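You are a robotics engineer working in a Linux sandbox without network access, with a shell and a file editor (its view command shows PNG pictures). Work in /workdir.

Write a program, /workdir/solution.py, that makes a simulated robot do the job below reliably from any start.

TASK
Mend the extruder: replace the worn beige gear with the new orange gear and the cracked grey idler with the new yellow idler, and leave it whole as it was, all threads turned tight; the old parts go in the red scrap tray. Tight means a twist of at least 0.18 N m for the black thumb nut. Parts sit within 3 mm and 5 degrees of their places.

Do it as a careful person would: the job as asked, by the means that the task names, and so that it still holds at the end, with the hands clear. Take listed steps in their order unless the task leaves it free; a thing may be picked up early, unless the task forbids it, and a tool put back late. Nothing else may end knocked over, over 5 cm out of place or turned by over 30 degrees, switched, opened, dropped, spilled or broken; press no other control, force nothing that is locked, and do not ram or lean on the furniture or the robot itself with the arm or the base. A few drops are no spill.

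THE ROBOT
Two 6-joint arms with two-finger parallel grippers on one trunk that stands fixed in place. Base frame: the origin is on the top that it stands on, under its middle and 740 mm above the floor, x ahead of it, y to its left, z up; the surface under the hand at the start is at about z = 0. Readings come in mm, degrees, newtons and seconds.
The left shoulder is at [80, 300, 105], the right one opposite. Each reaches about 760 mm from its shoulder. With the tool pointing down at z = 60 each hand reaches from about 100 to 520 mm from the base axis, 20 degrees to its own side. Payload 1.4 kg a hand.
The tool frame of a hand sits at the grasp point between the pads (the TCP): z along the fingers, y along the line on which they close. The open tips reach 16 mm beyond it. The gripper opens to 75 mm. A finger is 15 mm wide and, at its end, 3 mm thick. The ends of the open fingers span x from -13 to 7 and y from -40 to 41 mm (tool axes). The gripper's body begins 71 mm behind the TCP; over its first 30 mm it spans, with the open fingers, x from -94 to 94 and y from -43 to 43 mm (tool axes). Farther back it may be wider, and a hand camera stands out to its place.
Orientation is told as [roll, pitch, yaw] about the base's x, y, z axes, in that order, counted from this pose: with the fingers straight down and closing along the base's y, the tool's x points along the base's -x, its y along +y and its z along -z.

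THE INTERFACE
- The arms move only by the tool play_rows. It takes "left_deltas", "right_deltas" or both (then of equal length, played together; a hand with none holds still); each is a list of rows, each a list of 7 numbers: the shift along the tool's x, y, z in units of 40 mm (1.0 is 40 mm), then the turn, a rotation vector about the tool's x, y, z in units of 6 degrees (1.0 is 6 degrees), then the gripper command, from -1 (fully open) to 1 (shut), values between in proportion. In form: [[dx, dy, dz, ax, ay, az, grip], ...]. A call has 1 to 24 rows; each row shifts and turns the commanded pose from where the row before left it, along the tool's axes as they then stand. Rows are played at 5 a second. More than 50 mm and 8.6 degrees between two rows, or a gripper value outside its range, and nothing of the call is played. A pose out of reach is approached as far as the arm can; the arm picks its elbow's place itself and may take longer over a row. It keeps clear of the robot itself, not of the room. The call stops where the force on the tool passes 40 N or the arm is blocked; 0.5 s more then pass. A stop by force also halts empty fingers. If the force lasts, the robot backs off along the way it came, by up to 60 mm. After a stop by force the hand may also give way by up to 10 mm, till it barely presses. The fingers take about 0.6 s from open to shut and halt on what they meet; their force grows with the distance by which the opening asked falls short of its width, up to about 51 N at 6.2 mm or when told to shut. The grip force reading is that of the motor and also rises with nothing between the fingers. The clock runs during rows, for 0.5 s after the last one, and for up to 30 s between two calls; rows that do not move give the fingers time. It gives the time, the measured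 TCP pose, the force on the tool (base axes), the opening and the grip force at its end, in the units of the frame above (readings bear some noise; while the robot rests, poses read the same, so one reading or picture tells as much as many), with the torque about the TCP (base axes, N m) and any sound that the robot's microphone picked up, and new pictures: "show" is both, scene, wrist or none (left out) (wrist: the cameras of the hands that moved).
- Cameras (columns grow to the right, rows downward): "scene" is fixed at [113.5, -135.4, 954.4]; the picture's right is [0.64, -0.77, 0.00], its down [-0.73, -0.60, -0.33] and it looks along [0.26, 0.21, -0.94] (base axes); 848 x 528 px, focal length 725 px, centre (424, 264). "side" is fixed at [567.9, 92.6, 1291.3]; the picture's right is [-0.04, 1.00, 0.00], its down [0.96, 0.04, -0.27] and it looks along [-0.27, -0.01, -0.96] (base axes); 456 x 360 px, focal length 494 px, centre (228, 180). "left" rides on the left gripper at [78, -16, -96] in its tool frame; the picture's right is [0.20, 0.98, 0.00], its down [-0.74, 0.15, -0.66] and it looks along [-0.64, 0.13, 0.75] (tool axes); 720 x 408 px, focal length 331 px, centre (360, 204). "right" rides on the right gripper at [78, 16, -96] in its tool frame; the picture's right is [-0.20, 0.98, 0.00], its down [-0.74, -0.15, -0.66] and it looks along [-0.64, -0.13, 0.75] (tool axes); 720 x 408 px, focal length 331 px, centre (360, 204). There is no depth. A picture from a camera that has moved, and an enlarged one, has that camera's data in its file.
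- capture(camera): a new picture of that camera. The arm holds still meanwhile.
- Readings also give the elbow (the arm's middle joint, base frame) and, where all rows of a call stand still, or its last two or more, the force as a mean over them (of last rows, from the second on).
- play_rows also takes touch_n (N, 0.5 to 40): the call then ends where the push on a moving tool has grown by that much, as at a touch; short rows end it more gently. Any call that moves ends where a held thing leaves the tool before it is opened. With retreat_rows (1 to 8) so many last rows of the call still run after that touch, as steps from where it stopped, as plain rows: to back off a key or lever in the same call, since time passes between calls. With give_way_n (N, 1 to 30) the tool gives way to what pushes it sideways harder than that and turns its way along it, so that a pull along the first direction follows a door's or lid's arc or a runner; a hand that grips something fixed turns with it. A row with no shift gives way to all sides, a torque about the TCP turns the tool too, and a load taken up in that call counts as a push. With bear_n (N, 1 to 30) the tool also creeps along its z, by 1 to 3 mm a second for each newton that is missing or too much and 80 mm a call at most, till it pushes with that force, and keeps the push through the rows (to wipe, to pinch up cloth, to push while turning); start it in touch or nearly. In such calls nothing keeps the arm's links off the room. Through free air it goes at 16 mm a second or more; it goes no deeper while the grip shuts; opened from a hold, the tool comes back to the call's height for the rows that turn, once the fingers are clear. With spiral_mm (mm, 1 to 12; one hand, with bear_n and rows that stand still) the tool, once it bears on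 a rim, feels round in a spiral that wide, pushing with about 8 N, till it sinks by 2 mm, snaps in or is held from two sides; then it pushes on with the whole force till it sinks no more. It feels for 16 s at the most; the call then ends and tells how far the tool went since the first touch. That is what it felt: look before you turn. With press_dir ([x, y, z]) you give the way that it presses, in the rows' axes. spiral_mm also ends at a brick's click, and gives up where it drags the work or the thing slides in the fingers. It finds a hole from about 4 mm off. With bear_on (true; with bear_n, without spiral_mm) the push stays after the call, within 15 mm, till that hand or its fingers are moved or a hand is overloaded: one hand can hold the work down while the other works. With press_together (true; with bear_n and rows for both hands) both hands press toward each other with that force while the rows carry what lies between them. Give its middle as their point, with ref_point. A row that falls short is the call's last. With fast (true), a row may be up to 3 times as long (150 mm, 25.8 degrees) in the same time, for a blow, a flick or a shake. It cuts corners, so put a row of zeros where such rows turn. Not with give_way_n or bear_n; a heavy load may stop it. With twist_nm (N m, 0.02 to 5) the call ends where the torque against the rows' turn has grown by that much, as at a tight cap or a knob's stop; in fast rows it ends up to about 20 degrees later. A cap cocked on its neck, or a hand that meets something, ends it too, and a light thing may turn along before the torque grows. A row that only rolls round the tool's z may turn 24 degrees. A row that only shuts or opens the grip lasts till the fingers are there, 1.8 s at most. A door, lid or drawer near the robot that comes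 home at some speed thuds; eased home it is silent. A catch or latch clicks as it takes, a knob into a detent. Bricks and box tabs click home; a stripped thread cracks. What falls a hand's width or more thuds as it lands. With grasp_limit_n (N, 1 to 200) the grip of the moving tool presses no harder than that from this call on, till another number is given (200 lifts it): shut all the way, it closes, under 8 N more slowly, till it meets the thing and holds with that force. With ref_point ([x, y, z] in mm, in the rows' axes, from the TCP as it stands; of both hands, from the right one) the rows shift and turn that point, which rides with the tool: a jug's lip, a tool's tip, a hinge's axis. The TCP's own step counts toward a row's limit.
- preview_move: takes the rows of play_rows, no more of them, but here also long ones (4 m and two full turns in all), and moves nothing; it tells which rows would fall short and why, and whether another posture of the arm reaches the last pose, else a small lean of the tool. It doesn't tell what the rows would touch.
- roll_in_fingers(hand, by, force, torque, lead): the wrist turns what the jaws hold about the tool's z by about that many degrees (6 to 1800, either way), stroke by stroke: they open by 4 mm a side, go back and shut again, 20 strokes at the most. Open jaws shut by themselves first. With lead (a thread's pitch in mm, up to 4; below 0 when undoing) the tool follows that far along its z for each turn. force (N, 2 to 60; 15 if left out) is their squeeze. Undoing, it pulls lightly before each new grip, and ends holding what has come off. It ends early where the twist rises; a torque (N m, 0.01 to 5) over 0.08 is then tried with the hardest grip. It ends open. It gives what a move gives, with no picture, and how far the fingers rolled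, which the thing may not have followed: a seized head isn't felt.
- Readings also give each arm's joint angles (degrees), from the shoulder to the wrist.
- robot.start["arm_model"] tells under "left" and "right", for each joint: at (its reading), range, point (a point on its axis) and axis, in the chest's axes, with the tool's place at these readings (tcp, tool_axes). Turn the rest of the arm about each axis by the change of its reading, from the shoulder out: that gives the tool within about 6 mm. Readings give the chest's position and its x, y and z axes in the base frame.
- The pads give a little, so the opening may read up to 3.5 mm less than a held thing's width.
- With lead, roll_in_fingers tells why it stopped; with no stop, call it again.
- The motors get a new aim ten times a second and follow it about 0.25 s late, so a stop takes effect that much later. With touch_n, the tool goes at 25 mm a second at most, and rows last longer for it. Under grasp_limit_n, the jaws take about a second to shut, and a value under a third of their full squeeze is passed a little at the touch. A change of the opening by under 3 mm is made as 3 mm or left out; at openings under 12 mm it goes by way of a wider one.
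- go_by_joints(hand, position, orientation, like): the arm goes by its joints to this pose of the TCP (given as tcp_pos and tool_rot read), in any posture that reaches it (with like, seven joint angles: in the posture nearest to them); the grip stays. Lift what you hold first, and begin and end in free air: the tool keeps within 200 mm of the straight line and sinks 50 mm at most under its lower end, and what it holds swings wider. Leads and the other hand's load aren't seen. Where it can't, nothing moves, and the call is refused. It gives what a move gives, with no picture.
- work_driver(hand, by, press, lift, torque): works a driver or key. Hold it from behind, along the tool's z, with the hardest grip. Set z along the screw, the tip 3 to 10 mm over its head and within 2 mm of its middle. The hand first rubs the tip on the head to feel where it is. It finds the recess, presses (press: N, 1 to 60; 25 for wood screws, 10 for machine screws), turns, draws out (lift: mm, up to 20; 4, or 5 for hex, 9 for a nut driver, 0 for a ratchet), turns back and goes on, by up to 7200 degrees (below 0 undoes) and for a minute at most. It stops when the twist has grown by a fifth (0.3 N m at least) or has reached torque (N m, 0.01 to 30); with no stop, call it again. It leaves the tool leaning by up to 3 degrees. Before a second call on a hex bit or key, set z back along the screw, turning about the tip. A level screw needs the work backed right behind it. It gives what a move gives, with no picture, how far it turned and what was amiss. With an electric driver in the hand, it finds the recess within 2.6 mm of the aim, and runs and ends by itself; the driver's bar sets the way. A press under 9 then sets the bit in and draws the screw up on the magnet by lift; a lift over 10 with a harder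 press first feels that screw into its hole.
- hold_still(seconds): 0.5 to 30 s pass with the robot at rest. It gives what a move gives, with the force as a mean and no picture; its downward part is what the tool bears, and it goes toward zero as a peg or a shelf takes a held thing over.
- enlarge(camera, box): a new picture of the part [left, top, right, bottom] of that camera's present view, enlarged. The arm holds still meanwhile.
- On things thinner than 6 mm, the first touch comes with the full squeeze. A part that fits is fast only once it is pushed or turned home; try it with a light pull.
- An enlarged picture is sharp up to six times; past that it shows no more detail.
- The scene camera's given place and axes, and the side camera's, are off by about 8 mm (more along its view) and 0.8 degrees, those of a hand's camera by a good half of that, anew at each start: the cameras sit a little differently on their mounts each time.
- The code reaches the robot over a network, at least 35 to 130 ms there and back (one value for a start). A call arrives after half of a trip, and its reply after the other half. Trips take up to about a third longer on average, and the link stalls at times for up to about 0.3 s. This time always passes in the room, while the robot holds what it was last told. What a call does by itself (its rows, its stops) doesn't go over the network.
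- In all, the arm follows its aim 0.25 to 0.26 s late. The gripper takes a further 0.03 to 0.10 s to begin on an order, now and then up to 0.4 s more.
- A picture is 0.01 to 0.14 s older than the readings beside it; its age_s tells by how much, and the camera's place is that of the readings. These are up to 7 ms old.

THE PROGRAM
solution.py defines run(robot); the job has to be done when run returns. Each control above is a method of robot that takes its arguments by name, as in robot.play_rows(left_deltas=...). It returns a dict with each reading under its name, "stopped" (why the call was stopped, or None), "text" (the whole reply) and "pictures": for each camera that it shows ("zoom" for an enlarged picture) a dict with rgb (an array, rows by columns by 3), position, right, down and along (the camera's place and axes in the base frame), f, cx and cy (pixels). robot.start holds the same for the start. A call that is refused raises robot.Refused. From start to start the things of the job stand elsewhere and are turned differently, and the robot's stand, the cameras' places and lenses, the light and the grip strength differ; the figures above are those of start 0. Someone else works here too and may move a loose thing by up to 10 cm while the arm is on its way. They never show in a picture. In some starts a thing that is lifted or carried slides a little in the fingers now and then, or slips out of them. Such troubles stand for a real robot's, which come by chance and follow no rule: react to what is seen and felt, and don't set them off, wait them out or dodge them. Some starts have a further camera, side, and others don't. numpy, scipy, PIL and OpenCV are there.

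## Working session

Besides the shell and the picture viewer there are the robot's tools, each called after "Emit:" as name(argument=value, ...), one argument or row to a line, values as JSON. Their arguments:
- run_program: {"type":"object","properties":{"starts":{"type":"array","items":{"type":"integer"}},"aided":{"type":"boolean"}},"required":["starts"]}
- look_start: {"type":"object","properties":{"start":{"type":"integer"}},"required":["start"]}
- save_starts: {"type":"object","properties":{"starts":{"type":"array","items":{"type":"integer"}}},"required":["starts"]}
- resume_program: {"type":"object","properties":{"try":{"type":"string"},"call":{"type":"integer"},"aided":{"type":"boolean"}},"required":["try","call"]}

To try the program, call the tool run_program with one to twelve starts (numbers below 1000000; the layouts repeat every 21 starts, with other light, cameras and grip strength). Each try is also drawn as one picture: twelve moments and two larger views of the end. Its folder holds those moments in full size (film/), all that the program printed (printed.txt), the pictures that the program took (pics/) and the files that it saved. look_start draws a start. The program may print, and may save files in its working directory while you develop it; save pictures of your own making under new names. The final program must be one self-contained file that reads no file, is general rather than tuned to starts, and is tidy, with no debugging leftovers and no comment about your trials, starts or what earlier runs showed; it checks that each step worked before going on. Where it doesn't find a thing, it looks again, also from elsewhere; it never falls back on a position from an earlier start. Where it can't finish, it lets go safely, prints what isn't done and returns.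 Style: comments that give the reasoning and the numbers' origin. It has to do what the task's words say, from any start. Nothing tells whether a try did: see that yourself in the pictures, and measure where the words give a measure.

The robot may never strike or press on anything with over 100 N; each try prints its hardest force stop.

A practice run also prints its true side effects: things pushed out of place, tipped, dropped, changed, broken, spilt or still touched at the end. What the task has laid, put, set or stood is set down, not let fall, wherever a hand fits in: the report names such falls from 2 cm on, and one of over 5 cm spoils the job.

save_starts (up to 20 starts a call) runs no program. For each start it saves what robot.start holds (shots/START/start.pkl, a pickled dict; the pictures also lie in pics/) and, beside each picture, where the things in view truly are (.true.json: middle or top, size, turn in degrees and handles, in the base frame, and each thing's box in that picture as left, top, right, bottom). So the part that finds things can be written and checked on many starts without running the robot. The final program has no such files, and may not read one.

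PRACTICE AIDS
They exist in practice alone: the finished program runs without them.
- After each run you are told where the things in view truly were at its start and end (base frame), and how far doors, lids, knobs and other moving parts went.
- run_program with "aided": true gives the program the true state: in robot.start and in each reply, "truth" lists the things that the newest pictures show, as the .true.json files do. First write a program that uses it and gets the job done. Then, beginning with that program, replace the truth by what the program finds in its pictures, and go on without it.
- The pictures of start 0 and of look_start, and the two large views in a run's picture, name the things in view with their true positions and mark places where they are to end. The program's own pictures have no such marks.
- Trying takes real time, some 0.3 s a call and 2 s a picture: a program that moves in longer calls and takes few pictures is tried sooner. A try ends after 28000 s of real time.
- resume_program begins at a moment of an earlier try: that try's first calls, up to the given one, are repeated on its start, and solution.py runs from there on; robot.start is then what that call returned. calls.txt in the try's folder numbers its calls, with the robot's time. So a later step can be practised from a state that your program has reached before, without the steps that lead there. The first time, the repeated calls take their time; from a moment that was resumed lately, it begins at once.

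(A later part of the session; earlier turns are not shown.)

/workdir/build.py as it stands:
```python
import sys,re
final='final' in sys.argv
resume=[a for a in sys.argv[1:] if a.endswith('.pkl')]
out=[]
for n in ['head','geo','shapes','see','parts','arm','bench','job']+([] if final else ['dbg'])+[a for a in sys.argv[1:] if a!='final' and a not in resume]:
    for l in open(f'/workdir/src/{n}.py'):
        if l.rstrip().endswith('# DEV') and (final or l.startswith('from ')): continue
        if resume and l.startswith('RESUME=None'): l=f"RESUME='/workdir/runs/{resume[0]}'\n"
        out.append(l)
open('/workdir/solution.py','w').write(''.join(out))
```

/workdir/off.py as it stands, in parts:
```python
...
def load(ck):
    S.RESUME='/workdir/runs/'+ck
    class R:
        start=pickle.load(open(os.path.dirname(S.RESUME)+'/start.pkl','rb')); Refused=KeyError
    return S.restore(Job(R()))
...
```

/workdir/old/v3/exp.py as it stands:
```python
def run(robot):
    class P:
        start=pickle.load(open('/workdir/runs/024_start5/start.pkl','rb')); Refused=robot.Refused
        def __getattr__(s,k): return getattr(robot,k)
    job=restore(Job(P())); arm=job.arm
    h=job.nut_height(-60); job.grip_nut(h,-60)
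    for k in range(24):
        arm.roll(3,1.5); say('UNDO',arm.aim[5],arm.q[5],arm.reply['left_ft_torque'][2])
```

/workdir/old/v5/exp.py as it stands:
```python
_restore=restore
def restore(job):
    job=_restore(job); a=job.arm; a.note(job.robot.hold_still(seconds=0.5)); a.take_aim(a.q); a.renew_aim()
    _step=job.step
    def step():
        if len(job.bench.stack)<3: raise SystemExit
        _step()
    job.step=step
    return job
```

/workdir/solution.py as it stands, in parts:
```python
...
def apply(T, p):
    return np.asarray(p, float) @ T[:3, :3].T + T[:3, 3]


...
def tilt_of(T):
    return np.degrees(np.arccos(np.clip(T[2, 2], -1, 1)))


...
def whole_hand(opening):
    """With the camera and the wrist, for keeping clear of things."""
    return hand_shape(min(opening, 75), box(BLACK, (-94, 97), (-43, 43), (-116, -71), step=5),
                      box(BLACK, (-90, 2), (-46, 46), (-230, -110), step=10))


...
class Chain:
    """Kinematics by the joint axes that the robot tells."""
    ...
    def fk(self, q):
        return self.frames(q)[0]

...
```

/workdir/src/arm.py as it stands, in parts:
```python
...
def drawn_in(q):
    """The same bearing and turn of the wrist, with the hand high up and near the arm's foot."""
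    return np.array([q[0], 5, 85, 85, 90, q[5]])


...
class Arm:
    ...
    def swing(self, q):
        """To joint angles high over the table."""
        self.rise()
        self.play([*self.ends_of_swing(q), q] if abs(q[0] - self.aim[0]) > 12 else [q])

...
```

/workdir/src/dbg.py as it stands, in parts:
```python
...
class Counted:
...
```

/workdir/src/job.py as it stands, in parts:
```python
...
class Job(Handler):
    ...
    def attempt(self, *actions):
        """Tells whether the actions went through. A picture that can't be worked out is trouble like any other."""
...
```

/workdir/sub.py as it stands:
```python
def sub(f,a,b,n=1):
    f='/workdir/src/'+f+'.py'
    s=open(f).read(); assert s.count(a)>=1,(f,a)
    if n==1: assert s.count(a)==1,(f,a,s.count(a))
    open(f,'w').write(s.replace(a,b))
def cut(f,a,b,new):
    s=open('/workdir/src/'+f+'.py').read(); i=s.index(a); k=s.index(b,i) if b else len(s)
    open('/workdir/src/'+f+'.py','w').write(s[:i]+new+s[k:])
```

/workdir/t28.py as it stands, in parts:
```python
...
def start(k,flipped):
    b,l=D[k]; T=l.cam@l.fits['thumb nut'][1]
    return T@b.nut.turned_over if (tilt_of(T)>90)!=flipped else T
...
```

```bash
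cd /workdir && cat runs/046_start102/printed.txt | head -20; grep -v '^  fit' runs/046_start102/log.txt | tail -30 | cut -c1-220; ls runs/045_start104 | grep ck | tr '\n' ' '; echo; cat runs/045_start104/printed.txt; grep -E 'CHECKPOINT|DROPPED|PLAN' runs/045_start104/log.txt | cut -c1-200
```

```text
  truth orange gear [248.0, 175.0, 17.0] 91.00 11
  truth yellow idler [254.0, 285.0, 14.0] 42.00 3
  truth extruder cover [46.0, 153.0, 4.0] 176.00 180
  truth orange gear [248.0, 175.0, 17.0] 91.00 11
  truth yellow idler [254.0, 285.0, 14.0] 42.00 3
  truth extruder cover [46.0, 153.0, 4.0] 176.00 180
  play 9 [-0.31  1.75  0.31 -0.36 -0.64 -0.46] [0.2, 1.3, -4.1] -0.09 75.00 None 
  truth orange gear [248.0, 175.0, 17.0] 91.00 11
  truth yellow idler [254.0, 285.0, 14.0] 42.00 3
  truth extruder cover [46.0, 153.0, 4.0] 176.00 180
  resync [-0.3   1.64  0.5  -0.43 -0.64 -0.45] None 
  truth orange gear [248.0, 175.0, 17.0] 91.00 11
  truth yellow idler [254.0, 285.0, 14.0] 42.00 3
  truth extruder cover [46.0, 153.0, 4.0] 176.00 180
  play 9 [ 0.29  1.45 -0.33  0.41  0.74 -1.21] [2.1, -5.2, 1.3] -0.04 75.00 None 
  truth orange gear [248.0, 175.0, 17.0] 91.00 11
  truth yellow idler [254.0, 285.0, 14.0] 42.00 3
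  truth extruder cover [46.0, 153.0, 4.0] 176.00 180
  play 1 [ 0.29  1.39 -0.24  0.32  0.73 -0.83] [1.7, -4.7, 2.1] -0.07 75.00 None 
  truth orange gear [248.0, 175.0, 17.0] 91.00 11
  truth yellow idler [254.0, 285.0, 14.0] 42.00 3
  truth extruder cover [46.0, 153.0, 4.0] 176.00 180
  play 10 [-0.41  0.02 -0.97  0.94 -0.55 -0.6 ] [1.3, -1.1, 2.1] -0.06 75.00 None 
  truth orange gear [248.0, 175.0, 17.0] 91.00 11
  truth yellow idler [254.0, 285.0, 14.0] 42.00 3
  truth extruder cover [46.0, 153.0, 4.0] 176.00 180
LOOK 26 t 378.40 tcp [245.69 -82.57 129.98]
down on scrap tray 0.81 [231.38 -81.41   5.06] [-0.7   1.84]
  scrapped 0.79 [36.98  8.14  5.02]
CHECKPOINT call 290 t 378.40 stack ['old gear'] held None real 414.17
ck115.pkl ck118.pkl ck198.pkl ck235.pkl ck261.pkl ck274.pkl ck281.pkl ck296.pkl ck306.pkl ck321.pkl ck326.pkl ck35.pkl ck354.pkl ck377.pkl ck388.pkl ck397.pkl ck413.pkl ck418.pkl ck454.pkl ck482.pkl ck508.pkl ck531.pkl ck566.pkl ck581.pkl ck605.pkl ck620.pkl ck647.pkl ck672.pkl ck715.pkl ck749.pkl ck774.pkl 
Trouble: it slipped out of the fingers
Trouble: the thumb nut is not where it was
Trouble: the fingers do not get down to the thumb nut
Trouble: the thumb nut is not where it was
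Trouble: it slipped out of the fingers
Trouble: it slipped out of the fingers
Trouble: it slipped out of the fingers
Trouble: it slipped out of the fingers
Trouble: the thumb nut does not get tight
Trouble: the thumb nut does not get tight
Done.
PLAN [('thumb nut', 12), ('cover', 13), ('old idler', 21), ('old gear', 24)]
CHECKPOINT call 35 t 55.10 stack ['old gear', 'old idler', 'cover', 'thumb nut'] held None real 48.72
CHECKPOINT call 115 t 218.60 stack ['old gear', 'old idler', 'cover'] held thumb nut real 230.77
DROPPED ('thumb nut', 12) tcp [241.51 113.92 151.41]
CHECKPOINT call 118 t 224.00 stack ['old gear', 'old idler', 'cover'] held thumb nut real 237.03
CHECKPOINT call 198 t 336.40 stack ['old gear', 'old idler', 'cover'] held None real 342.21
CHECKPOINT call 235 t 384.10 stack ['old gear', 'old idler', 'cover'] held None real 380.46
CHECKPOINT call 261 t 407.60 stack ['old gear', 'old idler', 'cover'] held None real 404.92
DROPPED ('cover', 13) tcp [270.04 138.28 158.94]
CHECKPOINT call 274 t 431.80 stack ['old gear', 'old idler'] held cover real 424.72
CHECKPOINT call 281 t 439.00 stack ['old gear', 'old idler', 'cover'] held None real 430.60
CHECKPOINT call 296 t 458.60 stack ['old gear', 'old idler'] held cover real 448.89
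CHECKPOINT call 306 t 475.30 stack ['old gear', 'old idler'] held None real 465.04
CHECKPOINT call 321 t 497.90 stack ['old gear'] held old idler real 483.75
DROPPED ('old idler', 21) tcp [204.06  90.47 186.01]
CHECKPOINT call 326 t 502.10 stack ['old gear'] held old idler real 486.67
CHECKPOINT call 354 t 540.10 stack ['old gear'] held old idler real 523.79
CHECKPOINT call 377 t 572.50 stack ['old gear'] held None real 555.76
CHECKPOINT call 388 t 593.40 stack [] held old gear real 571.88
CHECKPOINT call 397 t 602.70 stack ['old gear'] held None real 579.45
CHECKPOINT call 413 t 626.00 stack [] held old gear real 599.53
DROPPED ('old gear', 24) tcp [283.06  70.9  165.37]
CHECKPOINT call 418 t 630.00 stack [] held old gear real 602.63
CHECKPOINT call 454 t 668.80 stack [] held old gear real 637.27
CHECKPOINT call 482 t 699.10 stack [] held None real 663.70
CHECKPOINT call 508 t 734.60 stack [] held new gear real 690.46
CHECKPOINT call 531 t 768.90 stack ['new gear'] held None real 726.83
CHECKPOINT call 566 t 812.80 stack ['new gear'] held new idler real 764.69
CHECKPOINT call 581 t 834.40 stack ['new gear', 'new idler'] held None real 790.90
CHECKPOINT call 605 t 865.10 stack ['new gear', 'new idler'] held cover real 817.78
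CHECKPOINT call 620 t 885.20 stack ['new gear', 'new idler', 'cover'] held None real 847.95
CHECKPOINT call 647 t 919.30 stack ['new gear', 'new idler', 'cover'] held thumb nut real 877.56
CHECKPOINT call 672 t 956.90 stack ['new gear', 'new idler', 'cover', 'thumb nut'] held None real 924.68
CHECKPOINT call 715 t 1053.30 stack ['new gear', 'new idler', 'cover', 'thumb nut'] held None real 1007.95
CHECKPOINT call 749 t 1128.10 stack ['new gear', 'new idler', 'cover', 'thumb nut'] held None real 1098.06
CHECKPOINT call 774 t 1166.60 stack ['new gear', 'new idler', 'cover', 'thumb nut'] held None real 1138.94
```

```bash
cd /workdir && cat runs/046_start102/printed.txt; ls runs/046_start102 | head -50 | tr '\n' ' '; grep -vE '^  (fit|truth|play|resync)' runs/046_start102/log.txt | head -40 | cut -c1-220; cat src/exp.py
```

```text
calls.txt ck246.pkl ck261.pkl ck290.pkl film film.png fits022.pkl fits023.pkl fits024.pkl fits025.pkl fits026.pkl log.txt look020.pkl look021.pkl look022.pkl look023.pkl look024.pkl look025.pkl look026.pkl pics printed.txt solution.py start.pkl   preview [-93.34 117.87  18.17] [127.24   4.58 118.87  54.54  92.58  21.21] left hand would fall short: row 6, 7, 8, 9, 10, 11, 12, 13, 14, 15, 16, 17, 18, 19 (row 6: the arm would meet the robot's body; short by 19.0 m
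  preview [-87.63 114.51  18.17] [128.95   4.68 118.75  54.37  92.52   2.91] left hand would fall short: row 6, 7, 8, 9, 10, 11, 12, 13, 14, 15, 16, 17, 18, 19 (row 6: the arm would meet the robot's body; short by 25.0 m
  preview [-83.41 109.41  18.17] [130.62   4.24 119.24  54.18  92.4  -15.41] left hand would fall short: row 5, 6, 7, 8, 9, 10, 11, 12, 13, 14, 15, 16, 17, 18, 19 (row 5: the arm would meet the robot's body; short by 8.0
  preview [-68.41 124.41  18.17] [130.27  -0.25 123.96  54.    92.4  -15.77] left hand would fall short: row 5, 6, 7, 8, 9, 10, 11, 12, 13, 14, 15, 16, 17, 18, 19 (row 5: the arm would meet the robot's body; short by 5.0
  preview [-81.2  103.17  18.17] [132.1    3.28 120.27  54.01  92.24 -33.94] left hand would fall short: row 5, 6, 7, 8, 9, 10, 11, 12, 13, 14, 15, 16, 17, 18, 19 (row 5: the arm would meet the robot's body; short by 11.
  preview [-66.2  118.17  18.17] [131.86  -1.24 124.94  53.91  92.24 -34.17] left hand would fall short: row 6, 7, 8, 9, 10, 11, 12, 13, 14, 15, 16, 17, 18, 19 (row 6: the arm would meet the robot's body; short by 22.0 m
  preview [-81.2  118.17  18.17] [134.29   0.97 122.71  53.92  92.26 -31.74] left hand would fall short: row 5, 6, 7, 8, 9, 10, 11, 12, 13, 14, 15, 16, 17, 18, 19 (row 5: the arm would meet the robot's body; short by 11.
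  preview [-81.25 111.54  18.17] [135.52  -0.38 124.09  53.85  92.08 -50.51] left hand would fall short: row 5, 6, 7, 8, 9, 10, 11, 12, 13, 14, 15, 16, 17, 18, 19 (row 5: the arm would meet the robot's body; short by 8.0
  preview [-81.25 126.54  18.17] [138.01  -2.61 126.27  53.92  92.1  -48.02] left hand would fall short: row 5, 6, 7, 8, 9, 10, 11, 12, 13, 14, 15, 16, 17, 18, 19 (row 5: the arm would meet the robot's body; short by 7.0
  preview [-81.2  133.17  18.17] [136.67  -1.28 124.99  53.93  92.28 -29.36] left hand would fall short: row 5, 6, 7, 8, 9, 10, 11, 12, 13, 14, 15, 16, 17, 18, 19 (row 5: the arm would meet the robot's body; short by 8.0
  preview [-83.41 124.41  18.17] [132.72   1.88 121.77  54.05  92.42 -13.32] left hand would fall short: row 5, 6, 7, 8, 9, 10, 11, 12, 13, 14, 15, 16, 17, 18, 19 (row 5: the arm would meet the robot's body; short by 10.
aside cover 2.42 [106.68  94.43   0.  ] 19.38 tilt 0.00 tool 0.59 5608
LOOK 20 t 306.60 tcp [102.8  103.36 155.18]
  not bare
  preview [-93.34 117.87  18.17] [127.24   4.58 118.87  54.54  92.58  21.21] left hand would fall short: row 6, 7, 8, 9, 10, 11, 12, 13, 14, 15, 16, 17, 18, 19 (row 6: the arm would meet the robot's body; short by 19.0 m
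  preview [-87.63 114.51  18.17] [128.95   4.68 118.75  54.37  92.52   2.91] left hand would fall short: row 6, 7, 8, 9, 10, 11, 12, 13, 14, 15, 16, 17, 18, 19 (row 6: the arm would meet the robot's body; short by 25.0 m
  preview [-83.41 109.41  18.17] [130.62   4.24 119.24  54.18  92.4  -15.41] left hand would fall short: row 5, 6, 7, 8, 9, 10, 11, 12, 13, 14, 15, 16, 17, 18, 19 (row 5: the arm would meet the robot's body; short by 8.0
  preview [-68.41 124.41  18.17] [130.27  -0.25 123.96  54.    92.4  -15.77] left hand would fall short: row 5, 6, 7, 8, 9, 10, 11, 12, 13, 14, 15, 16, 17, 18, 19 (row 5: the arm would meet the robot's body; short by 3.0
  preview [-81.2  103.17  18.17] [132.1    3.28 120.27  54.01  92.24 -33.94] left hand would fall short: row 5, 6, 7, 8, 9, 10, 11, 12, 13, 14, 15, 16, 17, 18, 19 (row 5: the arm would meet the robot's body; short by 11.
  preview [-66.2  118.17  18.17] [131.86  -1.24 124.94  53.91  92.24 -34.17] left hand would fall short: row 6, 7, 8, 9, 10, 11, 12, 13, 14, 15, 16, 17, 18, 19 (row 6: the arm would meet the robot's body; short by 20.0 m
  preview [-81.2  118.17  18.17] [134.29   0.97 122.71  53.92  92.26 -31.74] left hand would fall short: row 5, 6, 7, 8, 9, 10, 11, 12, 13, 14, 15, 16, 17, 18, 19 (row 5: the arm would meet the robot's body; short by 8.0
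  preview [-66.25 111.54  18.17] [133.08  -2.66 126.32  53.91  92.05 -52.95] left hand would fall short: row 6, 7, 8, 9, 10, 11, 12, 13, 14, 15, 16, 17, 18, 19 (row 6: the arm would meet the robot's body; short by 13.0 m
  preview [-81.25 111.54  18.17] [135.52  -0.38 124.09  53.85  92.08 -50.51] left hand would fall short: row 5, 6, 7, 8, 9, 10, 11, 12, 13, 14, 15, 16, 17, 18, 19 (row 5: the arm would meet the robot's body; short by 7.0
  preview [-81.25 126.54  18.17] [138.01  -2.61 126.27  53.92  92.1  -48.02] left hand would fall short: row 6, 7, 8, 9, 10, 11, 12, 13, 14, 15, 16, 17, 18, 19 (row 6: the arm would meet the robot's body; short by 22.0 m
  preview [-81.2  133.17  18.17] [136.67  -1.28 124.99  53.93  92.28 -29.36] left hand would fall short: row 5, 6, 7, 8, 9, 10, 11, 12, 13, 14, 15, 16, 17, 18, 19 (row 5: the arm would meet the robot's body; short by 7.0
  preview [-83.41 124.41  18.17] [132.72   1.88 121.77  54.05  92.42 -13.32] left hand would fall short: row 5, 6, 7, 8, 9, 10, 11, 12, 13, 14, 15, 16, 17, 18, 19 (row 5: the arm would meet the robot's body; short by 10.
  preview [-66.2  133.17  18.17] [134.24  -3.63 127.24  54.03  92.26 -31.8 ] left hand would fall short: row 6, 7, 8, 9, 10, 11, 12, 13, 14, 15, 16, 17, 18, 19 (row 6: the arm would meet the robot's body; short by 11.0 m
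  preview [-112.14  114.7    18.17] [123.48   1.3  122.37  54.87  92.42  77.45] left hand would fall short: row 7, 8, 9, 10, 11, 12, 13, 14, 15, 16, 17, 18, 19 (row 7: the arm would meet the robot's body; short by 14.0 m
  preview [-66.25 126.54  18.17] [135.58  -5.02 128.53  54.09  92.08 -50.46] left hand would fall short: row 6, 7, 8, 9, 10, 11, 12, 13, 14, 15, 16, 17, 18, 19 (row 6: the arm would meet the robot's body; short by 12.0 m
  preview [-51.2  133.17  18.17] [131.58  -5.9  129.33  54.23  92.24 -34.45] left hand would fall short: row 6, 7, 8, 9, 10, 11, 12, 13, 14, 15, 16, 17, 18, 19 (row 6: the arm would meet the robot's body; short by 6.0 mm
  preview [-72.63 129.51  18.17] [128.46   0.22 123.48  54.14  92.52   2.43] left hand would fall short: row 6, 7, 8, 9, 10, 11, 12, 13, 14, 15, 16, 17, 18, 19 (row 6: the arm would meet the robot's body; short by 22.0 m
  preview [-51.25 126.54  18.17] [132.91  -7.38 130.63  54.37  92.05 -53.13] left hand would fall short: row 6, 7, 8, 9, 10, 11, 12, 13, 14, 15, 16, 17, 18, 19 (row 6: the arm would meet the robot's body; short by 8.0 mm
  preview [-91.38 132.97  18.17] [123.46  -1.65 125.35  54.71  92.54  57.43] left hand would fall short: row 7, 8, 9, 10, 11, 12, 13, 14, 15, 16, 17, 18, 19 (row 7: the arm would meet the robot's body; short by 17.0 mm a
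aside cover 3.10 [121.68  64.43   0.  ] 19.38 tilt 0.00 tool 0.59 3771
LOOK 21 t 310.70 tcp [111.89  79.71 153.45]
  set down 4.25 2.26
  set down 8.07 2.06
CHECKPOINT call 246 t 323.40 stack ['old gear', 'old idler'] held None real 351.24
  miss [ 0.89  0.13  0.63 -0.13 -0.08 -0.24]
LOOK 22 t 333.70 tcp [222.02 108.24 110.39]
_restore=restore
def restore(job):
    job=_restore(job); n=len(job.bench.stack); count=[0]
    _step=job.step
    def step():
        count[0]+=1
        if len(job.bench.stack)>n or count[0]>14: raise SystemExit
        _step()
    job.step=step
    return job
```

```bash
cd /workdir && grep -vE '^  (fit|play|resync|preview)' runs/046_start102/log.txt | grep -v 'orange\|yellow' | uniq | head -60 | cut -c1-160; grep -E 'CHECKPOINT|DROPPED|PLAN' runs/045_start102/log.txt | cut -c1-200 | head -30; cat runs/045_start102/printed.txt
```

```text
  truth extruder cover [46.0, 153.0, 4.0] 176.00 180
aside cover 2.42 [106.68  94.43   0.  ] 19.38 tilt 0.00 tool 0.59 5608
  truth extruder cover [46.0, 153.0, 4.0] 176.00 180
LOOK 20 t 306.60 tcp [102.8  103.36 155.18]
  not bare
  truth extruder cover [46.0, 153.0, 4.0] 176.00 180
aside cover 3.10 [121.68  64.43   0.  ] 19.38 tilt 0.00 tool 0.59 3771
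  truth extruder cover [46.0, 153.0, 4.0] 176.00 180
LOOK 21 t 310.70 tcp [111.89  79.71 153.45]
  truth extruder cover [46.0, 153.0, 4.0] 176.00 180
  set down 4.25 2.26
  truth extruder cover [46.0, 153.0, 4.0] 176.00 180
  set down 8.07 2.06
  truth extruder cover [46.0, 153.0, 4.0] 176.00 180
CHECKPOINT call 246 t 323.40 stack ['old gear', 'old idler'] held None real 351.24
  truth extruder cover [46.0, 153.0, 4.0] 176.00 180
  miss [ 0.89  0.13  0.63 -0.13 -0.08 -0.24]
  truth extruder cover [46.0, 153.0, 4.0] 176.00 180
LOOK 22 t 333.70 tcp [222.02 108.24 110.39]
  learn [ 0.96  0.7  -0.81  0.01 -0.06  0.22] -> [ 0.09  0.02 -0.29  2.03 -2.02 -3.7   0.55  0.07] [221.07  77.3    0.04]
  seated old idler [-0.    0.04  0.13  0.11 -0.14 -0.14]
  truth extruder cover [46.0, 153.0, 4.0] 176.00 180
  grasp miss 1.19 [ 0.55  1.1  -1.19 -0.2  -0.29 -0.06]
  truth extruder cover [46.0, 153.0, 4.0] 176.00 180
  width 65.50
  truth extruder cover [46.0, 153.0, 4.0] 176.00 180
  truth cracked grey idler [230.0, 105.0, 95.0] -91.00 1
  truth extruder cover [46.0, 153.0, 4.0] 176.00 180
  truth cracked grey idler [229.0, 106.0, 141.0] -90.00 1
  truth extruder cover [46.0, 153.0, 4.0] 176.00 180
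  truth cracked grey idler [229.0, 106.0, 141.0] -90.00 1
  truth extruder cover [46.0, 153.0, 4.0] 176.00 180
  truth cracked grey idler [229.0, 106.0, 141.0] -90.00 1
  truth extruder cover [46.0, 153.0, 4.0] 176.00 180
  truth cracked grey idler [229.0, 106.0, 141.0] -90.00 1
LOOK 23 t 345.80 tcp [220.19 109.26 155.87]
  in hand old idler 0.76 [-0.99 -0.06 20.69] [0.17 0.12 0.26]
CHECKPOINT call 261 t 345.80 stack ['old gear'] held old idler real 374.18
  truth extruder cover [46.0, 153.0, 4.0] 176.00 180
  truth cracked grey idler [229.0, 106.0, 141.0] -90.00 1
  truth extruder cover [46.0, 153.0, 4.0] 176.00 180
  truth cracked grey idler [229.0, 106.0, 141.0] -90.00 1
  truth extruder cover [46.0, 153.0, 4.0] 176.00 180
  truth cracked grey idler [229.0, 106.0, 141.0] -90.00 1
  truth extruder cover [46.0, 153.0, 4.0] 176.00 180
  truth cracked grey idler [229.0, 106.0, 141.0] -90.00 1
  truth extruder cover [46.0, 153.0, 4.0] 176.00 180
  truth cracked grey idler [259.0, -81.0, 143.0] 0.00 9
  truth extruder cover [46.0, 153.0, 4.0] 176.00 180
  truth cracked grey idler [259.0, -81.0, 143.0] 0.00 9
  truth extruder cover [46.0, 153.0, 4.0] 176.00 180
  truth cracked grey idler [256.0, -86.0, 135.0] 1.00 8
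  truth extruder cover [46.0, 153.0, 4.0] 176.00 180
  truth cracked grey idler [256.0, -86.0, 135.0] 1.00 8
LOOK 24 t 353.00 tcp [238.04 -88.17 149.32]
down on scrap tray 0.95 [246.   -82.55   5.93] [-0.82  0.24]
  truth extruder cover [46.0, 153.0, 4.0] 176.00 180
  truth cracked grey idler [256.0, -86.0, 135.0] 1.00 8
  truth extruder cover [46.0, 153.0, 4.0] 176.00 180
  truth cracked grey idler [256.0, -86.0, 135.0] 1.00 8
PLAN [('thumb nut', 17), ('cover', 18), ('old idler', 17), ('old gear', 22)]
CHECKPOINT call 36 t 55.60 stack ['old gear', 'old idler', 'cover', 'thumb nut'] held None real 51.95
CHECKPOINT call 116 t 216.50 stack ['old gear', 'old idler', 'cover'] held thumb nut real 232.11
DROPPED ('thumb nut', 17) tcp [240.63 133.75 154.43]
CHECKPOINT call 125 t 223.80 stack ['old gear', 'old idler', 'cover'] held thumb nut real 243.60
CHECKPOINT call 152 t 254.20 stack ['old gear', 'old idler', 'cover'] held thumb nut real 275.47
CHECKPOINT call 173 t 276.60 stack ['old gear', 'old idler', 'cover'] held None real 303.82
CHECKPOINT call 188 t 298.20 stack ['old gear', 'old idler'] held cover real 322.46
DROPPED ('cover', 18) tcp [104.84 101.29 155.3 ]
CHECKPOINT call 200 t 303.20 stack ['old gear', 'old idler'] held cover real 329.68
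CHECKPOINT call 275 t 356.80 stack ['old gear', 'old idler'] held None real 392.92
CHECKPOINT call 312 t 367.40 stack ['old gear', 'old idler'] held None real 416.98
CHECKPOINT call 349 t 378.10 stack ['old gear', 'old idler'] held None real 438.75
DROPPED ('old idler', 17) tcp [219.17 112.06 154.15]
CHECKPOINT call 362 t 405.00 stack ['old gear'] held old idler real 457.77
CHECKPOINT call 369 t 412.70 stack ['old gear', 'old idler'] held None real 463.83
CHECKPOINT call 385 t 435.70 stack ['old gear'] held old idler real 484.39
CHECKPOINT call 410 t 466.50 stack ['old gear'] held None real 516.61
DROPPED ('old gear', 22) tcp [219.88  78.42 158.74]
CHECKPOINT call 423 t 490.70 stack [] held old gear real 534.96
CHECKPOINT call 430 t 498.10 stack ['old gear'] held None real 540.45
CHECKPOINT call 446 t 521.60 stack [] held old gear real 558.59
CHECKPOINT call 471 t 552.10 stack [] held None real 586.09
CHECKPOINT call 498 t 588.10 stack [] held new gear real 617.82
CHECKPOINT call 517 t 616.60 stack ['new gear'] held None real 650.38
CHECKPOINT call 541 t 650.00 stack ['new gear'] held new idler real 676.26
CHECKPOINT call 562 t 682.00 stack ['new gear', 'new idler'] held None real 715.66
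CHECKPOINT call 604 t 691.50 stack ['new gear', 'new idler'] held None real 738.39
CHECKPOINT call 641 t 702.30 stack ['new gear', 'new idler'] held None real 760.05
CHECKPOINT call 678 t 712.90 stack ['new gear', 'new idler'] held None real 781.68
Trouble: it slipped out of the fingers
Trouble: it slipped out of the fingers
Trouble: there is no room to grasp the cover
Trouble: there is no room to grasp the cover
Trouble: there is no room to grasp the cover
Trouble: it slipped out of the fingers
Trouble: it slipped out of the fingers
Trouble: there is no room to grasp the cover
Trouble: there is no room to grasp the cover
Trouble: there is no room to grasp the cover
Trouble: there is no room to grasp the cover
Trouble: there is no room to grasp the cover
Trouble: there is no room to grasp the cover
Trouble: there is no room to grasp the cover
Trouble: there is no room to grasp the cover
Trouble: there is no room to grasp the cover
Trouble: there is no room to grasp the cover
Trouble: there is no room to grasp the cover
Trouble: there is no room to grasp the cover
Not done: the cover is not fitted; the thumb nut is not fitted; the thumb nut is not tight
```

```bash
cd /workdir && grep -n 'DEV' src/job.py | cut -c1-170 | tail -12; python3 - <<'E'
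from sub import sub
sub('dbg',"""    job.robot=job.arm.robot=job.bench.robot=Counted(robot,n)
""","""    job.robot=job.arm.robot=job.bench.robot=Counted(robot,n)
    if RESUME and job.bench.held and not job.arm.holding: job.attempt(job.recover)
""")
E
python3 build.py 045_start102/ck200.pkl exp; cat > src/exp.py <<'E'
_restore=restore
def restore(job):
    job=_restore(job); n=len(job.bench.stack); count=[0]
    _step=job.step
    def step():
        count[0]+=1
        if count[0]>5: raise SystemExit
        _step()
    job.step=step
    return job
E
python3 build.py 045_start102/ck200.pkl exp
```

```text
326:        say('  in hand', part.name, best.quality, bench.in_hand[:3, 3], turn_of(bench.in_hand @ part.grasps[0][0]))  # DEV
345:            say('  set down', behind, arm.tool[2, 3] - T[2, 3])  # DEV
402:        say('aside', part.name, choice[0], (choice[1] @ bench.in_hand)[:3, 3], yaw_of(choice[1] @ bench.in_hand), 'tilt', tilt_of(choice[1] @ bench.in_hand), 'tool', 
413:            say('  not bare')  # DEV
442:        say('  scrapped', fit.quality, apply(inv(bench.tray.pose) @ part.pose, part.shape.middle))  # DEV
470:            say('  push', height, left, nudge_between(T, arm.tool), arm.reply['left_force'])  # DEV
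538:        say('  at nut', height, nudge_between(self.over_stud(tips, wrist), arm.tool))  # DEV
555:            say('  pull', height, before, self.tips(), arm.reply['left_force'], arm.opening)  # DEV
577:                    say('  wind', arm.q[5], arm.reply['left_ft_torque'][2], self.tips(), arm.opening)  # DEV
676:            say('TROUBLE', trouble, '' if isinstance(trouble, Trouble) else __import__('traceback').format_exc())  # DEV
691:            checkpoint(self)  # DEV
702:    job = restore(job)  # DEV
```

Emit:
resume_program(
  try="045_start102",
  call=200,
  aided=true,
)

```text
start 102: the program ran to its end; ended at 432 s after 114 calls; force stops 0; side effects: none; picture: runs/047_start102/film.png
truly, at the start (base frame, mm): orange gear middle [248.0, 175.0, 17.0], turned 91.0 degrees; yellow idler middle [254.0, 285.0, 14.0], turned 42.0 degrees; extruder cover middle [230.0, 70.0, 84.0], turned -90.0 degrees; black thumb nut middle [230.0, 80.0, 94.0], turned -90.0 degrees; worn beige gear middle [230.0, 80.0, 67.0], turned -90.0 degrees; cracked grey idler middle [230.0, 105.0, 73.0], turned -90.0 degrees; red scrap tray top [245.0, -78.0, 4.0], turned -90.0 degrees; fan bridge middle [375.0, -380.0, 23.0], turned -90.0 degrees; bridge rest middle [375.0, -380.0, 6.0], turned -90.0 degrees; controller leaflet middle [529.0, -380.0, 133.0], turned -90.0 degrees; stepper driver middle [290.0, -228.0, 18.0], turned -90.0 degrees; spares board middle [281.0, 278.0, 11.0], turned -55.0 degrees; stepper driver middle [290.0, -176.0, 18.0], turned -90.0 degrees; stepper driver middle [240.0, -228.0, 18.0], turned -90.0 degrees; driver holder middle [240.0, -202.0, 6.0], turned -90.0 degrees; stepper driver middle [240.0, -176.0, 18.0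], turned -90.0 degrees
truly, at the end (base frame, mm): orange gear middle [248.0, 175.0, 17.0], turned 91.0 degrees; yellow idler middle [254.0, 285.0, 14.0], turned 42.0 degrees; extruder cover middle [-89.0, 103.0, 4.0], turned -171.0 degrees; black thumb nut middle [342.0, 198.0, 7.0], turned -157.0 degrees; worn beige gear middle [230.0, 80.0, 67.0], turned -90.0 degrees; cracked grey idler middle [230.0, 105.0, 73.0], turned -90.0 degrees; red scrap tray top [245.0, -78.0, 4.0], turned -90.0 degrees; fan bridge middle [375.0, -380.0, 23.0], turned -90.0 degrees; bridge rest middle [375.0, -380.0, 6.0], turned -90.0 degrees; controller leaflet middle [529.0, -380.0, 133.0], turned -90.0 degrees; stepper driver middle [290.0, -228.0, 18.0], turned -90.0 degrees; stepper driver middle [290.0, -176.0, 18.0], turned -90.0 degrees; stepper driver middle [240.0, -228.0, 18.0], turned -90.0 degrees; driver holder middle [240.0, -202.0, 6.0], turned -90.0 degrees; stepper driver middle [240.0, -176.0, 18.0], turned -90.0 degrees; steel thumb nut middle [185.0, -228.0, 13.0], turned -90.0 degrees
truly, parts that move: motor pinion turns from 0 (shut) to 360 (open) degrees: 0 at the start, 0 to 0 on the way, 0 at the end
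Trouble: the cover is not where it was
Trouble: the arm was stopped (out of reach)
Trouble: the arm was stopped (out of reach)
```

```bash
cd /workdir && grep -vE '^  (fit|play|resync|truth)' runs/047_start102/log.txt | cut -c1-200 | awk '/preview/{c++; if(c>3) next} !/preview/{c=0} {print}' | head -90
```

```text
LOOK 20 t 310.40 tcp [109.15  85.35 134.1 ]
down on cover 0.00 [108.27  89.12   2.5 ] [24.43  1.34]
LOOK 21 t 318.00 tcp [112.81  82.18 133.59]
down on cover 0.00 [109.86  90.01   3.06] [23.09  1.89]
LOOK 22 t 325.60 tcp [196.94  79.66 237.8 ]
LOOK 23 t 328.00 tcp [289.56 180.73 240.57]
LOOK 24 t 330.50 tcp [317.77 309.91 240.06]
LOOK 25 t 333.00 tcp [280.17 437.79 243.6 ]
LOOK 26 t 335.50 tcp [180.9  531.73 245.04]
LOOK 27 t 337.90 tcp [ 46.68 562.32 246.91]
sight cover 0.90 [ 47.31 151.08  -2.27] [-94.65   1.56]
LOOK 28 t 357.80 tcp [ 37.38 149.54 134.8 ]
down on cover 0.63 [ 45.76 150.3    1.33] [-95.74   2.6 ]
LOOK 29 t 357.80 tcp [ 37.38 149.54 134.8 ]
down on, closer 0.84 [ 46.25 150.59   2.32] 3.01
  preview [ 55.21 149.79  19.82] [108.32 -24.65 142.46  60.55  92.01 -73.04] left hand would fall short: row 12, 13, 14, 15, 16, 17, 18 (row 12: the arm would meet the robot's body; short by 16.0 mm a
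  preview [ 56.83 149.65  20.19] [ 98.28 -26.12 142.21  61.85  84.52 -83.05] left hand would fall short: row 12, 13, 14, 15, 16, 17, 18 (row 12: the arm would meet the robot's body; short by 13.0 mm a
  preview [ 53.58 149.94  20.26] [117.36 -21.04 142.02  60.21  98.94 -63.82] left hand would fall short: row 12, 13, 14, 15, 16, 17, 18 (row 12: the arm would meet the robot's body; short by 13.0 mm a
grasp cover 18.10 [  0.  -46.   17.2] lean 0.00 tool 0.00
  miss [-0.06 -1.89  1.19  0.21 -0.2  -0.21]
  miss [ 0.93  0.33 -0.58  0.31 -0.15  0.29]
LOOK 30 t 373.20 tcp [  1.33 154.28  45.1 ]
TROUBLE the cover is not where it was 
CHECKPOINT call 265 t 373.20 stack ['old gear', 'old idler'] held None real 65.77
LOOK 31 t 383.70 tcp [ 35.87 151.38 134.06]
down on cover 0.63 [-53.28 154.29   3.28] [-95.57   0.77]
LOOK 32 t 383.70 tcp [ 35.87 151.38 134.06]
down on, closer 0.75 [-54.57 153.96   1.77] 1.20
grasp cover 0.00 [ 0.   9.  17.5] lean 0.00 tool 0.00
  miss [-1.47 -0.82 -0.5  -0.25  0.02  0.17]
  miss [ 0.74  0.26  1.1  -0.04  0.09 -0.33]
LOOK 33 t 398.20 tcp [-44.91 152.72  43.17]
  grasp miss 2.65 [-0.83 -1.64 -2.54 -0.33  0.36  0.3 ]
  width 27.00
LOOK 34 t 411.10 tcp [-42.71 156.63 158.28]
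  in hand cover 0.75 [-7.57 -0.05 10.26] [179.76   0.28   1.59]
CHECKPOINT call 294 t 411.10 stack ['old gear', 'old idler'] held cover real 104.86
  preview [104.29 101.42  18.65] [ 76.27  -1.16 125.    55.35  92.14   9.23] left hand would fall short: row 4, 5, 6, 7, 8, 9, 10, 11, 12, 13, 14, 15, 16, 17, 18, 19 (row 4: the arm would meet the rob
  preview [110.25 102.39  18.65] [ 78.65  -1.37 125.2   55.26  92.44  -8.39] left hand would fall short: row 4, 5, 6, 7, 8, 9, 10, 11, 12, 13, 14, 15, 16, 17, 18, 19 (row 4: the arm would meet the rob
  preview [119.29  71.42  18.65] [ 74.76   5.79 117.65  55.68  92.17   7.71] left hand would fall short: row 4, 5, 6, 7, 8, 9, 10, 11, 12, 13, 14, 15, 16, 17, 18, 19 (row 4: the arm would meet the rob
aside cover 94.14 [-90.13 101.6    8.26] -80.62 tilt 179.54 tool 1.04 5282
LOOK 35 t 414.70 tcp [-81.42 109.17 154.37]
  set down 6.83 4.83
CHECKPOINT call 310 t 426.10 stack ['old gear', 'old idler'] held None real 127.22
TROUBLE the arm was stopped (out of reach) 
CHECKPOINT call 313 t 430.70 stack ['old gear', 'old idler'] held None real 131.04
TROUBLE the arm was stopped (out of reach) 
CHECKPOINT call 314 t 431.60 stack ['old gear', 'old idler'] held None real 131.85
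```

View /workdir/runs/047_start102/film.png

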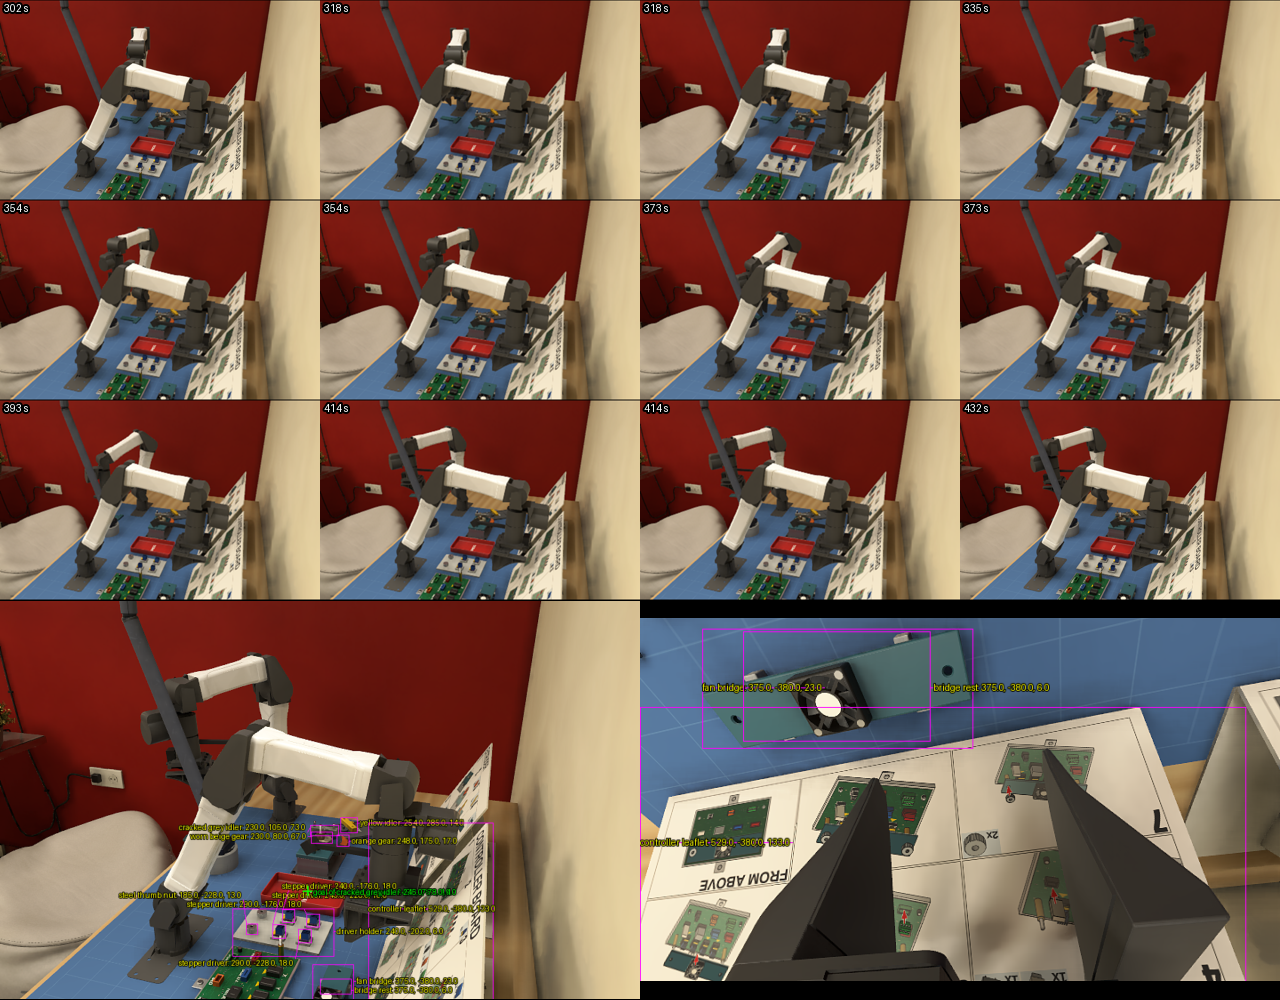

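```bash
cd /workdir && python3 build.py final && cat > t30.py <<'E'
import pickle, numpy as np
from solution import *
np.set_printoptions(suppress=True,precision=1)
st=pickle.load(open('runs/045_start102/start.pkl','rb'))
c=Chain(st)
print(c.low,c.high)
for p in [(5,85,85),(-5,95,85),(-10,100,85),(-15,103,86),(-20,110,85),(-20,105,85),(-25,110,85),(-15,100,85)]:
    q=np.array([105,*p,90,0.]); T=c.fk(q)
    worst=[]
    for q5 in range(-120,121,20):
        q[5]=q5
        h=apply(c.fk(q),whole_hand(75).points)
        worst.append(np.linalg.norm(h[:,:2],axis=1).min())
    print(p,T[:3,3],np.linalg.norm((T[:3,3]-c.base)[:2]),180-tilt_of(T),min(worst))
E
python3 t30.py; grep -n 'drawn_in' src/*.py
```

```text
[-148.  -88.    2.  -88.    2. -118.] [173. 118. 175.  88. 178. 118.]
(5, 85, 85) [ -8.6  44.2 184.7] 265.05165039602326 4.995513836677503 19.353565787241777
(-5, 95, 85) [  3.3  88.7 184.7] 219.02000014096333 4.995513836677503 0.20724175135093684
(-10, 100, 85) [  9.2 110.7 181.7] 196.1793191562143 4.99551383667756 0.478663025233184
(-15, 103, 86) [ 14.5 130.5 184.8] 175.6951942639529 5.995513834241933 13.326766682325102
(-20, 110, 85) [ 20.7 153.7 169.7] 151.71607966503797 4.995513836677503 35.471973967808886
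(-20, 105, 85) [ 16.8 139.  189.8] 166.84806619815717 9.99551382935806 27.017332720064836
(-25, 110, 85) [ 22.3 159.6 181. ] 145.56389967423127 9.99551382935806 48.10453989676791
(-15, 100, 85) [ 11.1 117.8 196.7] 188.81960725025945 9.99551382935806 6.712781275113041
src/arm.py:26:def drawn_in(q):
src/arm.py:234:            aims.append(drawn_in(self.aim))
src/arm.py:240:        return [drawn_in(a) if a[1] > 15 else a for a in (self.aim, q)]
```

```bash
cd /workdir && python3 - <<'E'
from sub import sub
sub('arm','''def drawn_in(q):
    """The same bearing and turn of the wrist, with the hand high up and near the arm's foot."""
    return np.array([q[0], 5, 85, 85, 90, q[5]])
''','''def drawn_in(q, far=False):
    """The same bearing and turn of the wrist, with the hand high up and 265 mm (far in: 125) from the arm's foot."""
    return np.array([q[0], *((-30, 115) if far else (5, 85)), 85, 90, q[5]])
''')
sub('arm','''        """An arm that is stretched out would sweep into the leaflets, so it is drawn in for a swing."""
        return [drawn_in(a) if a[1] > 15 else a for a in (self.aim, q)]
''','''        """An arm that is stretched out would sweep into the leaflets, so it is drawn in for a swing.
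        With the first joint past 80 degrees, the hand has to come far in to clear the robot's mast."""
        by_mast = max(self.aim[0], q[0]) > 80
        return [drawn_in(a, by_mast) if by_mast or a[1] > 15 else a for a in (self.aim, q)]
''')
E
sed -i 's/count\[0\]>5/count[0]>9/' src/exp.py; python3 build.py 045_start102/ck200.pkl exp
```

```text
(no output)
```

Emit:
resume_program(
  try="045_start102",
  call=200,
  aided=true,
)

```text
start 102: the program ran to its end; ended at 610 s after 223 calls; force stops 0; side effects: none; picture: runs/048_start102/film.png
truly, at the start (base frame, mm): orange gear middle [248.0, 175.0, 17.0], turned 91.0 degrees; yellow idler middle [254.0, 285.0, 14.0], turned 42.0 degrees; extruder cover middle [230.0, 70.0, 84.0], turned -90.0 degrees; black thumb nut middle [230.0, 80.0, 94.0], turned -90.0 degrees; worn beige gear middle [230.0, 80.0, 67.0], turned -90.0 degrees; cracked grey idler middle [230.0, 105.0, 73.0], turned -90.0 degrees; red scrap tray top [245.0, -78.0, 4.0], turned -90.0 degrees; fan bridge middle [375.0, -380.0, 23.0], turned -90.0 degrees; bridge rest middle [375.0, -380.0, 6.0], turned -90.0 degrees; controller leaflet middle [529.0, -380.0, 133.0], turned -90.0 degrees; stepper driver middle [290.0, -228.0, 18.0], turned -90.0 degrees; spares board middle [281.0, 278.0, 11.0], turned -55.0 degrees; stepper driver middle [290.0, -176.0, 18.0], turned -90.0 degrees; stepper driver middle [240.0, -228.0, 18.0], turned -90.0 degrees; driver holder middle [240.0, -202.0, 6.0], turned -90.0 degrees; stepper driver middle [240.0, -176.0, 18.0], turned -90.0 degrees
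truly, at the end (base frame, mm): orange gear middle [230.0, 80.0, 67.0], turned -15.0 degrees; yellow idler middle [254.0, 285.0, 14.0], turned 42.0 degrees; extruder cover middle [-87.0, 100.0, 4.0], turned -170.0 degrees; black thumb nut middle [342.0, 198.0, 7.0], turned -157.0 degrees; worn beige gear middle [204.0, -81.0, 16.0], turned -84.0 degrees; cracked grey idler middle [278.0, -71.0, 10.0], turned -88.0 degrees; red scrap tray top [245.0, -78.0, 4.0], turned -90.0 degrees; motor pinion middle [230.0, 45.0, 60.0], turned to 0.0 degrees (shut 0.0, open 360.0); fan bridge middle [375.0, -380.0, 23.0], turned -90.0 degrees; bridge rest middle [375.0, -380.0, 6.0], turned -90.0 degrees; controller leaflet middle [529.0, -380.0, 133.0], turned -90.0 degrees; stepper driver middle [290.0, -228.0, 18.0], turned -90.0 degrees; red scrap tray middle [245.0, -78.0, 12.0], turned -90.0 degrees; stepper driver middle [290.0, -176.0, 18.0], turned -90.0 degrees; stepper driver middle [240.0, -228.0, 18.0], turned -90.0 degrees; driver holder middle [240.0, -202.0, 6.0], turned -90.0 degrees
truly, parts that move: motor pinion turns from 0 (shut) to 360 (open) degrees: 0 at the start, 0 to 0 on the way, 0 at the end
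Trouble: the cover is not where it was
```

```bash
cd /workdir && grep -vE '^  (fit|play|resync|truth)' runs/048_start102/log.txt | cut -c1-200 | awk '/preview/{c++; if(c>3) next} !/preview/{c=0} {print}' | sed -n 24,60p
```

```text
down on cover 0.65 [-52.71 154.91   5.08] [-95.97   1.97]
LOOK 32 t 392.30 tcp [ 36.24 148.66 132.32]
down on, closer 0.77 [-54.38 154.29   2.45] 1.49
grasp cover 0.00 [ 0.   9.  17.5] lean 0.00 tool 0.00
  miss [-0.98  0.36 -0.23 -0.04  0.11 -0.28]
LOOK 33 t 405.20 tcp [-46.44 153.13  45.18]
  grasp miss 2.49 [ 0.35 -1.19 -2.39 -0.26 -0.08  0.23]
  width 27.20
LOOK 34 t 417.80 tcp [-42.89 155.74 157.09]
  in hand cover 0.72 [-8.59  0.04 10.01] [-179.7     0.35   -0.82]
CHECKPOINT call 283 t 417.80 stack ['old gear', 'old idler'] held cover real 110.34
aside cover 94.09 [-90.14 101.67   8.33] -80.62 tilt 179.41 tool 0.60 5343
LOOK 35 t 421.10 tcp [-79.94 106.89 154.24]
  set down 6.65 4.66
CHECKPOINT call 294 t 432.50 stack ['old gear', 'old idler'] held None real 126.14
  miss [-0.11  0.03 -0.96 -0.03 -0.19 -0.05]
LOOK 36 t 447.90 tcp [221.92 107.25 111.98]
  learn [ 0.86  0.59 -0.51 -0.07 -0.16  0.19] -> [ 0.08  0.01 -0.28  2.02 -2.02 -3.7   0.53  0.07] [221.07  77.3    0.04]
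  seated old idler [-0.07  0.12  0.34 -0.11  0.15 -0.3 ]
  grasp miss -0.17 [ 0.27  0.11  0.17 -0.29 -0.27  0.36]
  width 65.30
LOOK 37 t 460.20 tcp [220.1  109.08 157.36]
  in hand old idler 0.74 [-0.72 -0.   19.33] [ 0.16 -0.61 -0.05]
CHECKPOINT call 310 t 460.20 stack ['old gear'] held old idler real 150.46
LOOK 38 t 467.40 tcp [238.27 -88.71 140.67]
down on scrap tray 0.95 [239.2  -82.5    6.06] [-0.74  0.34]
  set down 6.21 4.24
LOOK 39 t 483.90 tcp [263.01 -67.74  47.52]
LOOK 40 t 491.80 tcp [239.92 -82.1  135.14]
down on scrap tray 0.77 [232.72 -81.54   4.48] [179.38   0.53]
  scrapped 0.82 [-33.08  -6.95   5.66]
CHECKPOINT call 338 t 491.80 stack ['old gear'] held None real 186.11
  miss [-0.12  0.1   1.03  0.05 -0.11  0.03]
LOOK 41 t 501.60 tcp [221.54  77.09 107.5 ]
  learn [ 0.95  0.58 -0.55  0.1  -0.16  0.21] -> [ 0.09  0.02 -0.27  2.01 -2.02 -3.72  0.56  0.07] [220.95  77.16   0.03]
  seated old gear [-0.04 -0.16 -0.25 -0.12  0.17 -5.27]
  grasp miss 3.07 [ 0.04 -0.26 -0.77 -0.44 -0.5   0.02]
```

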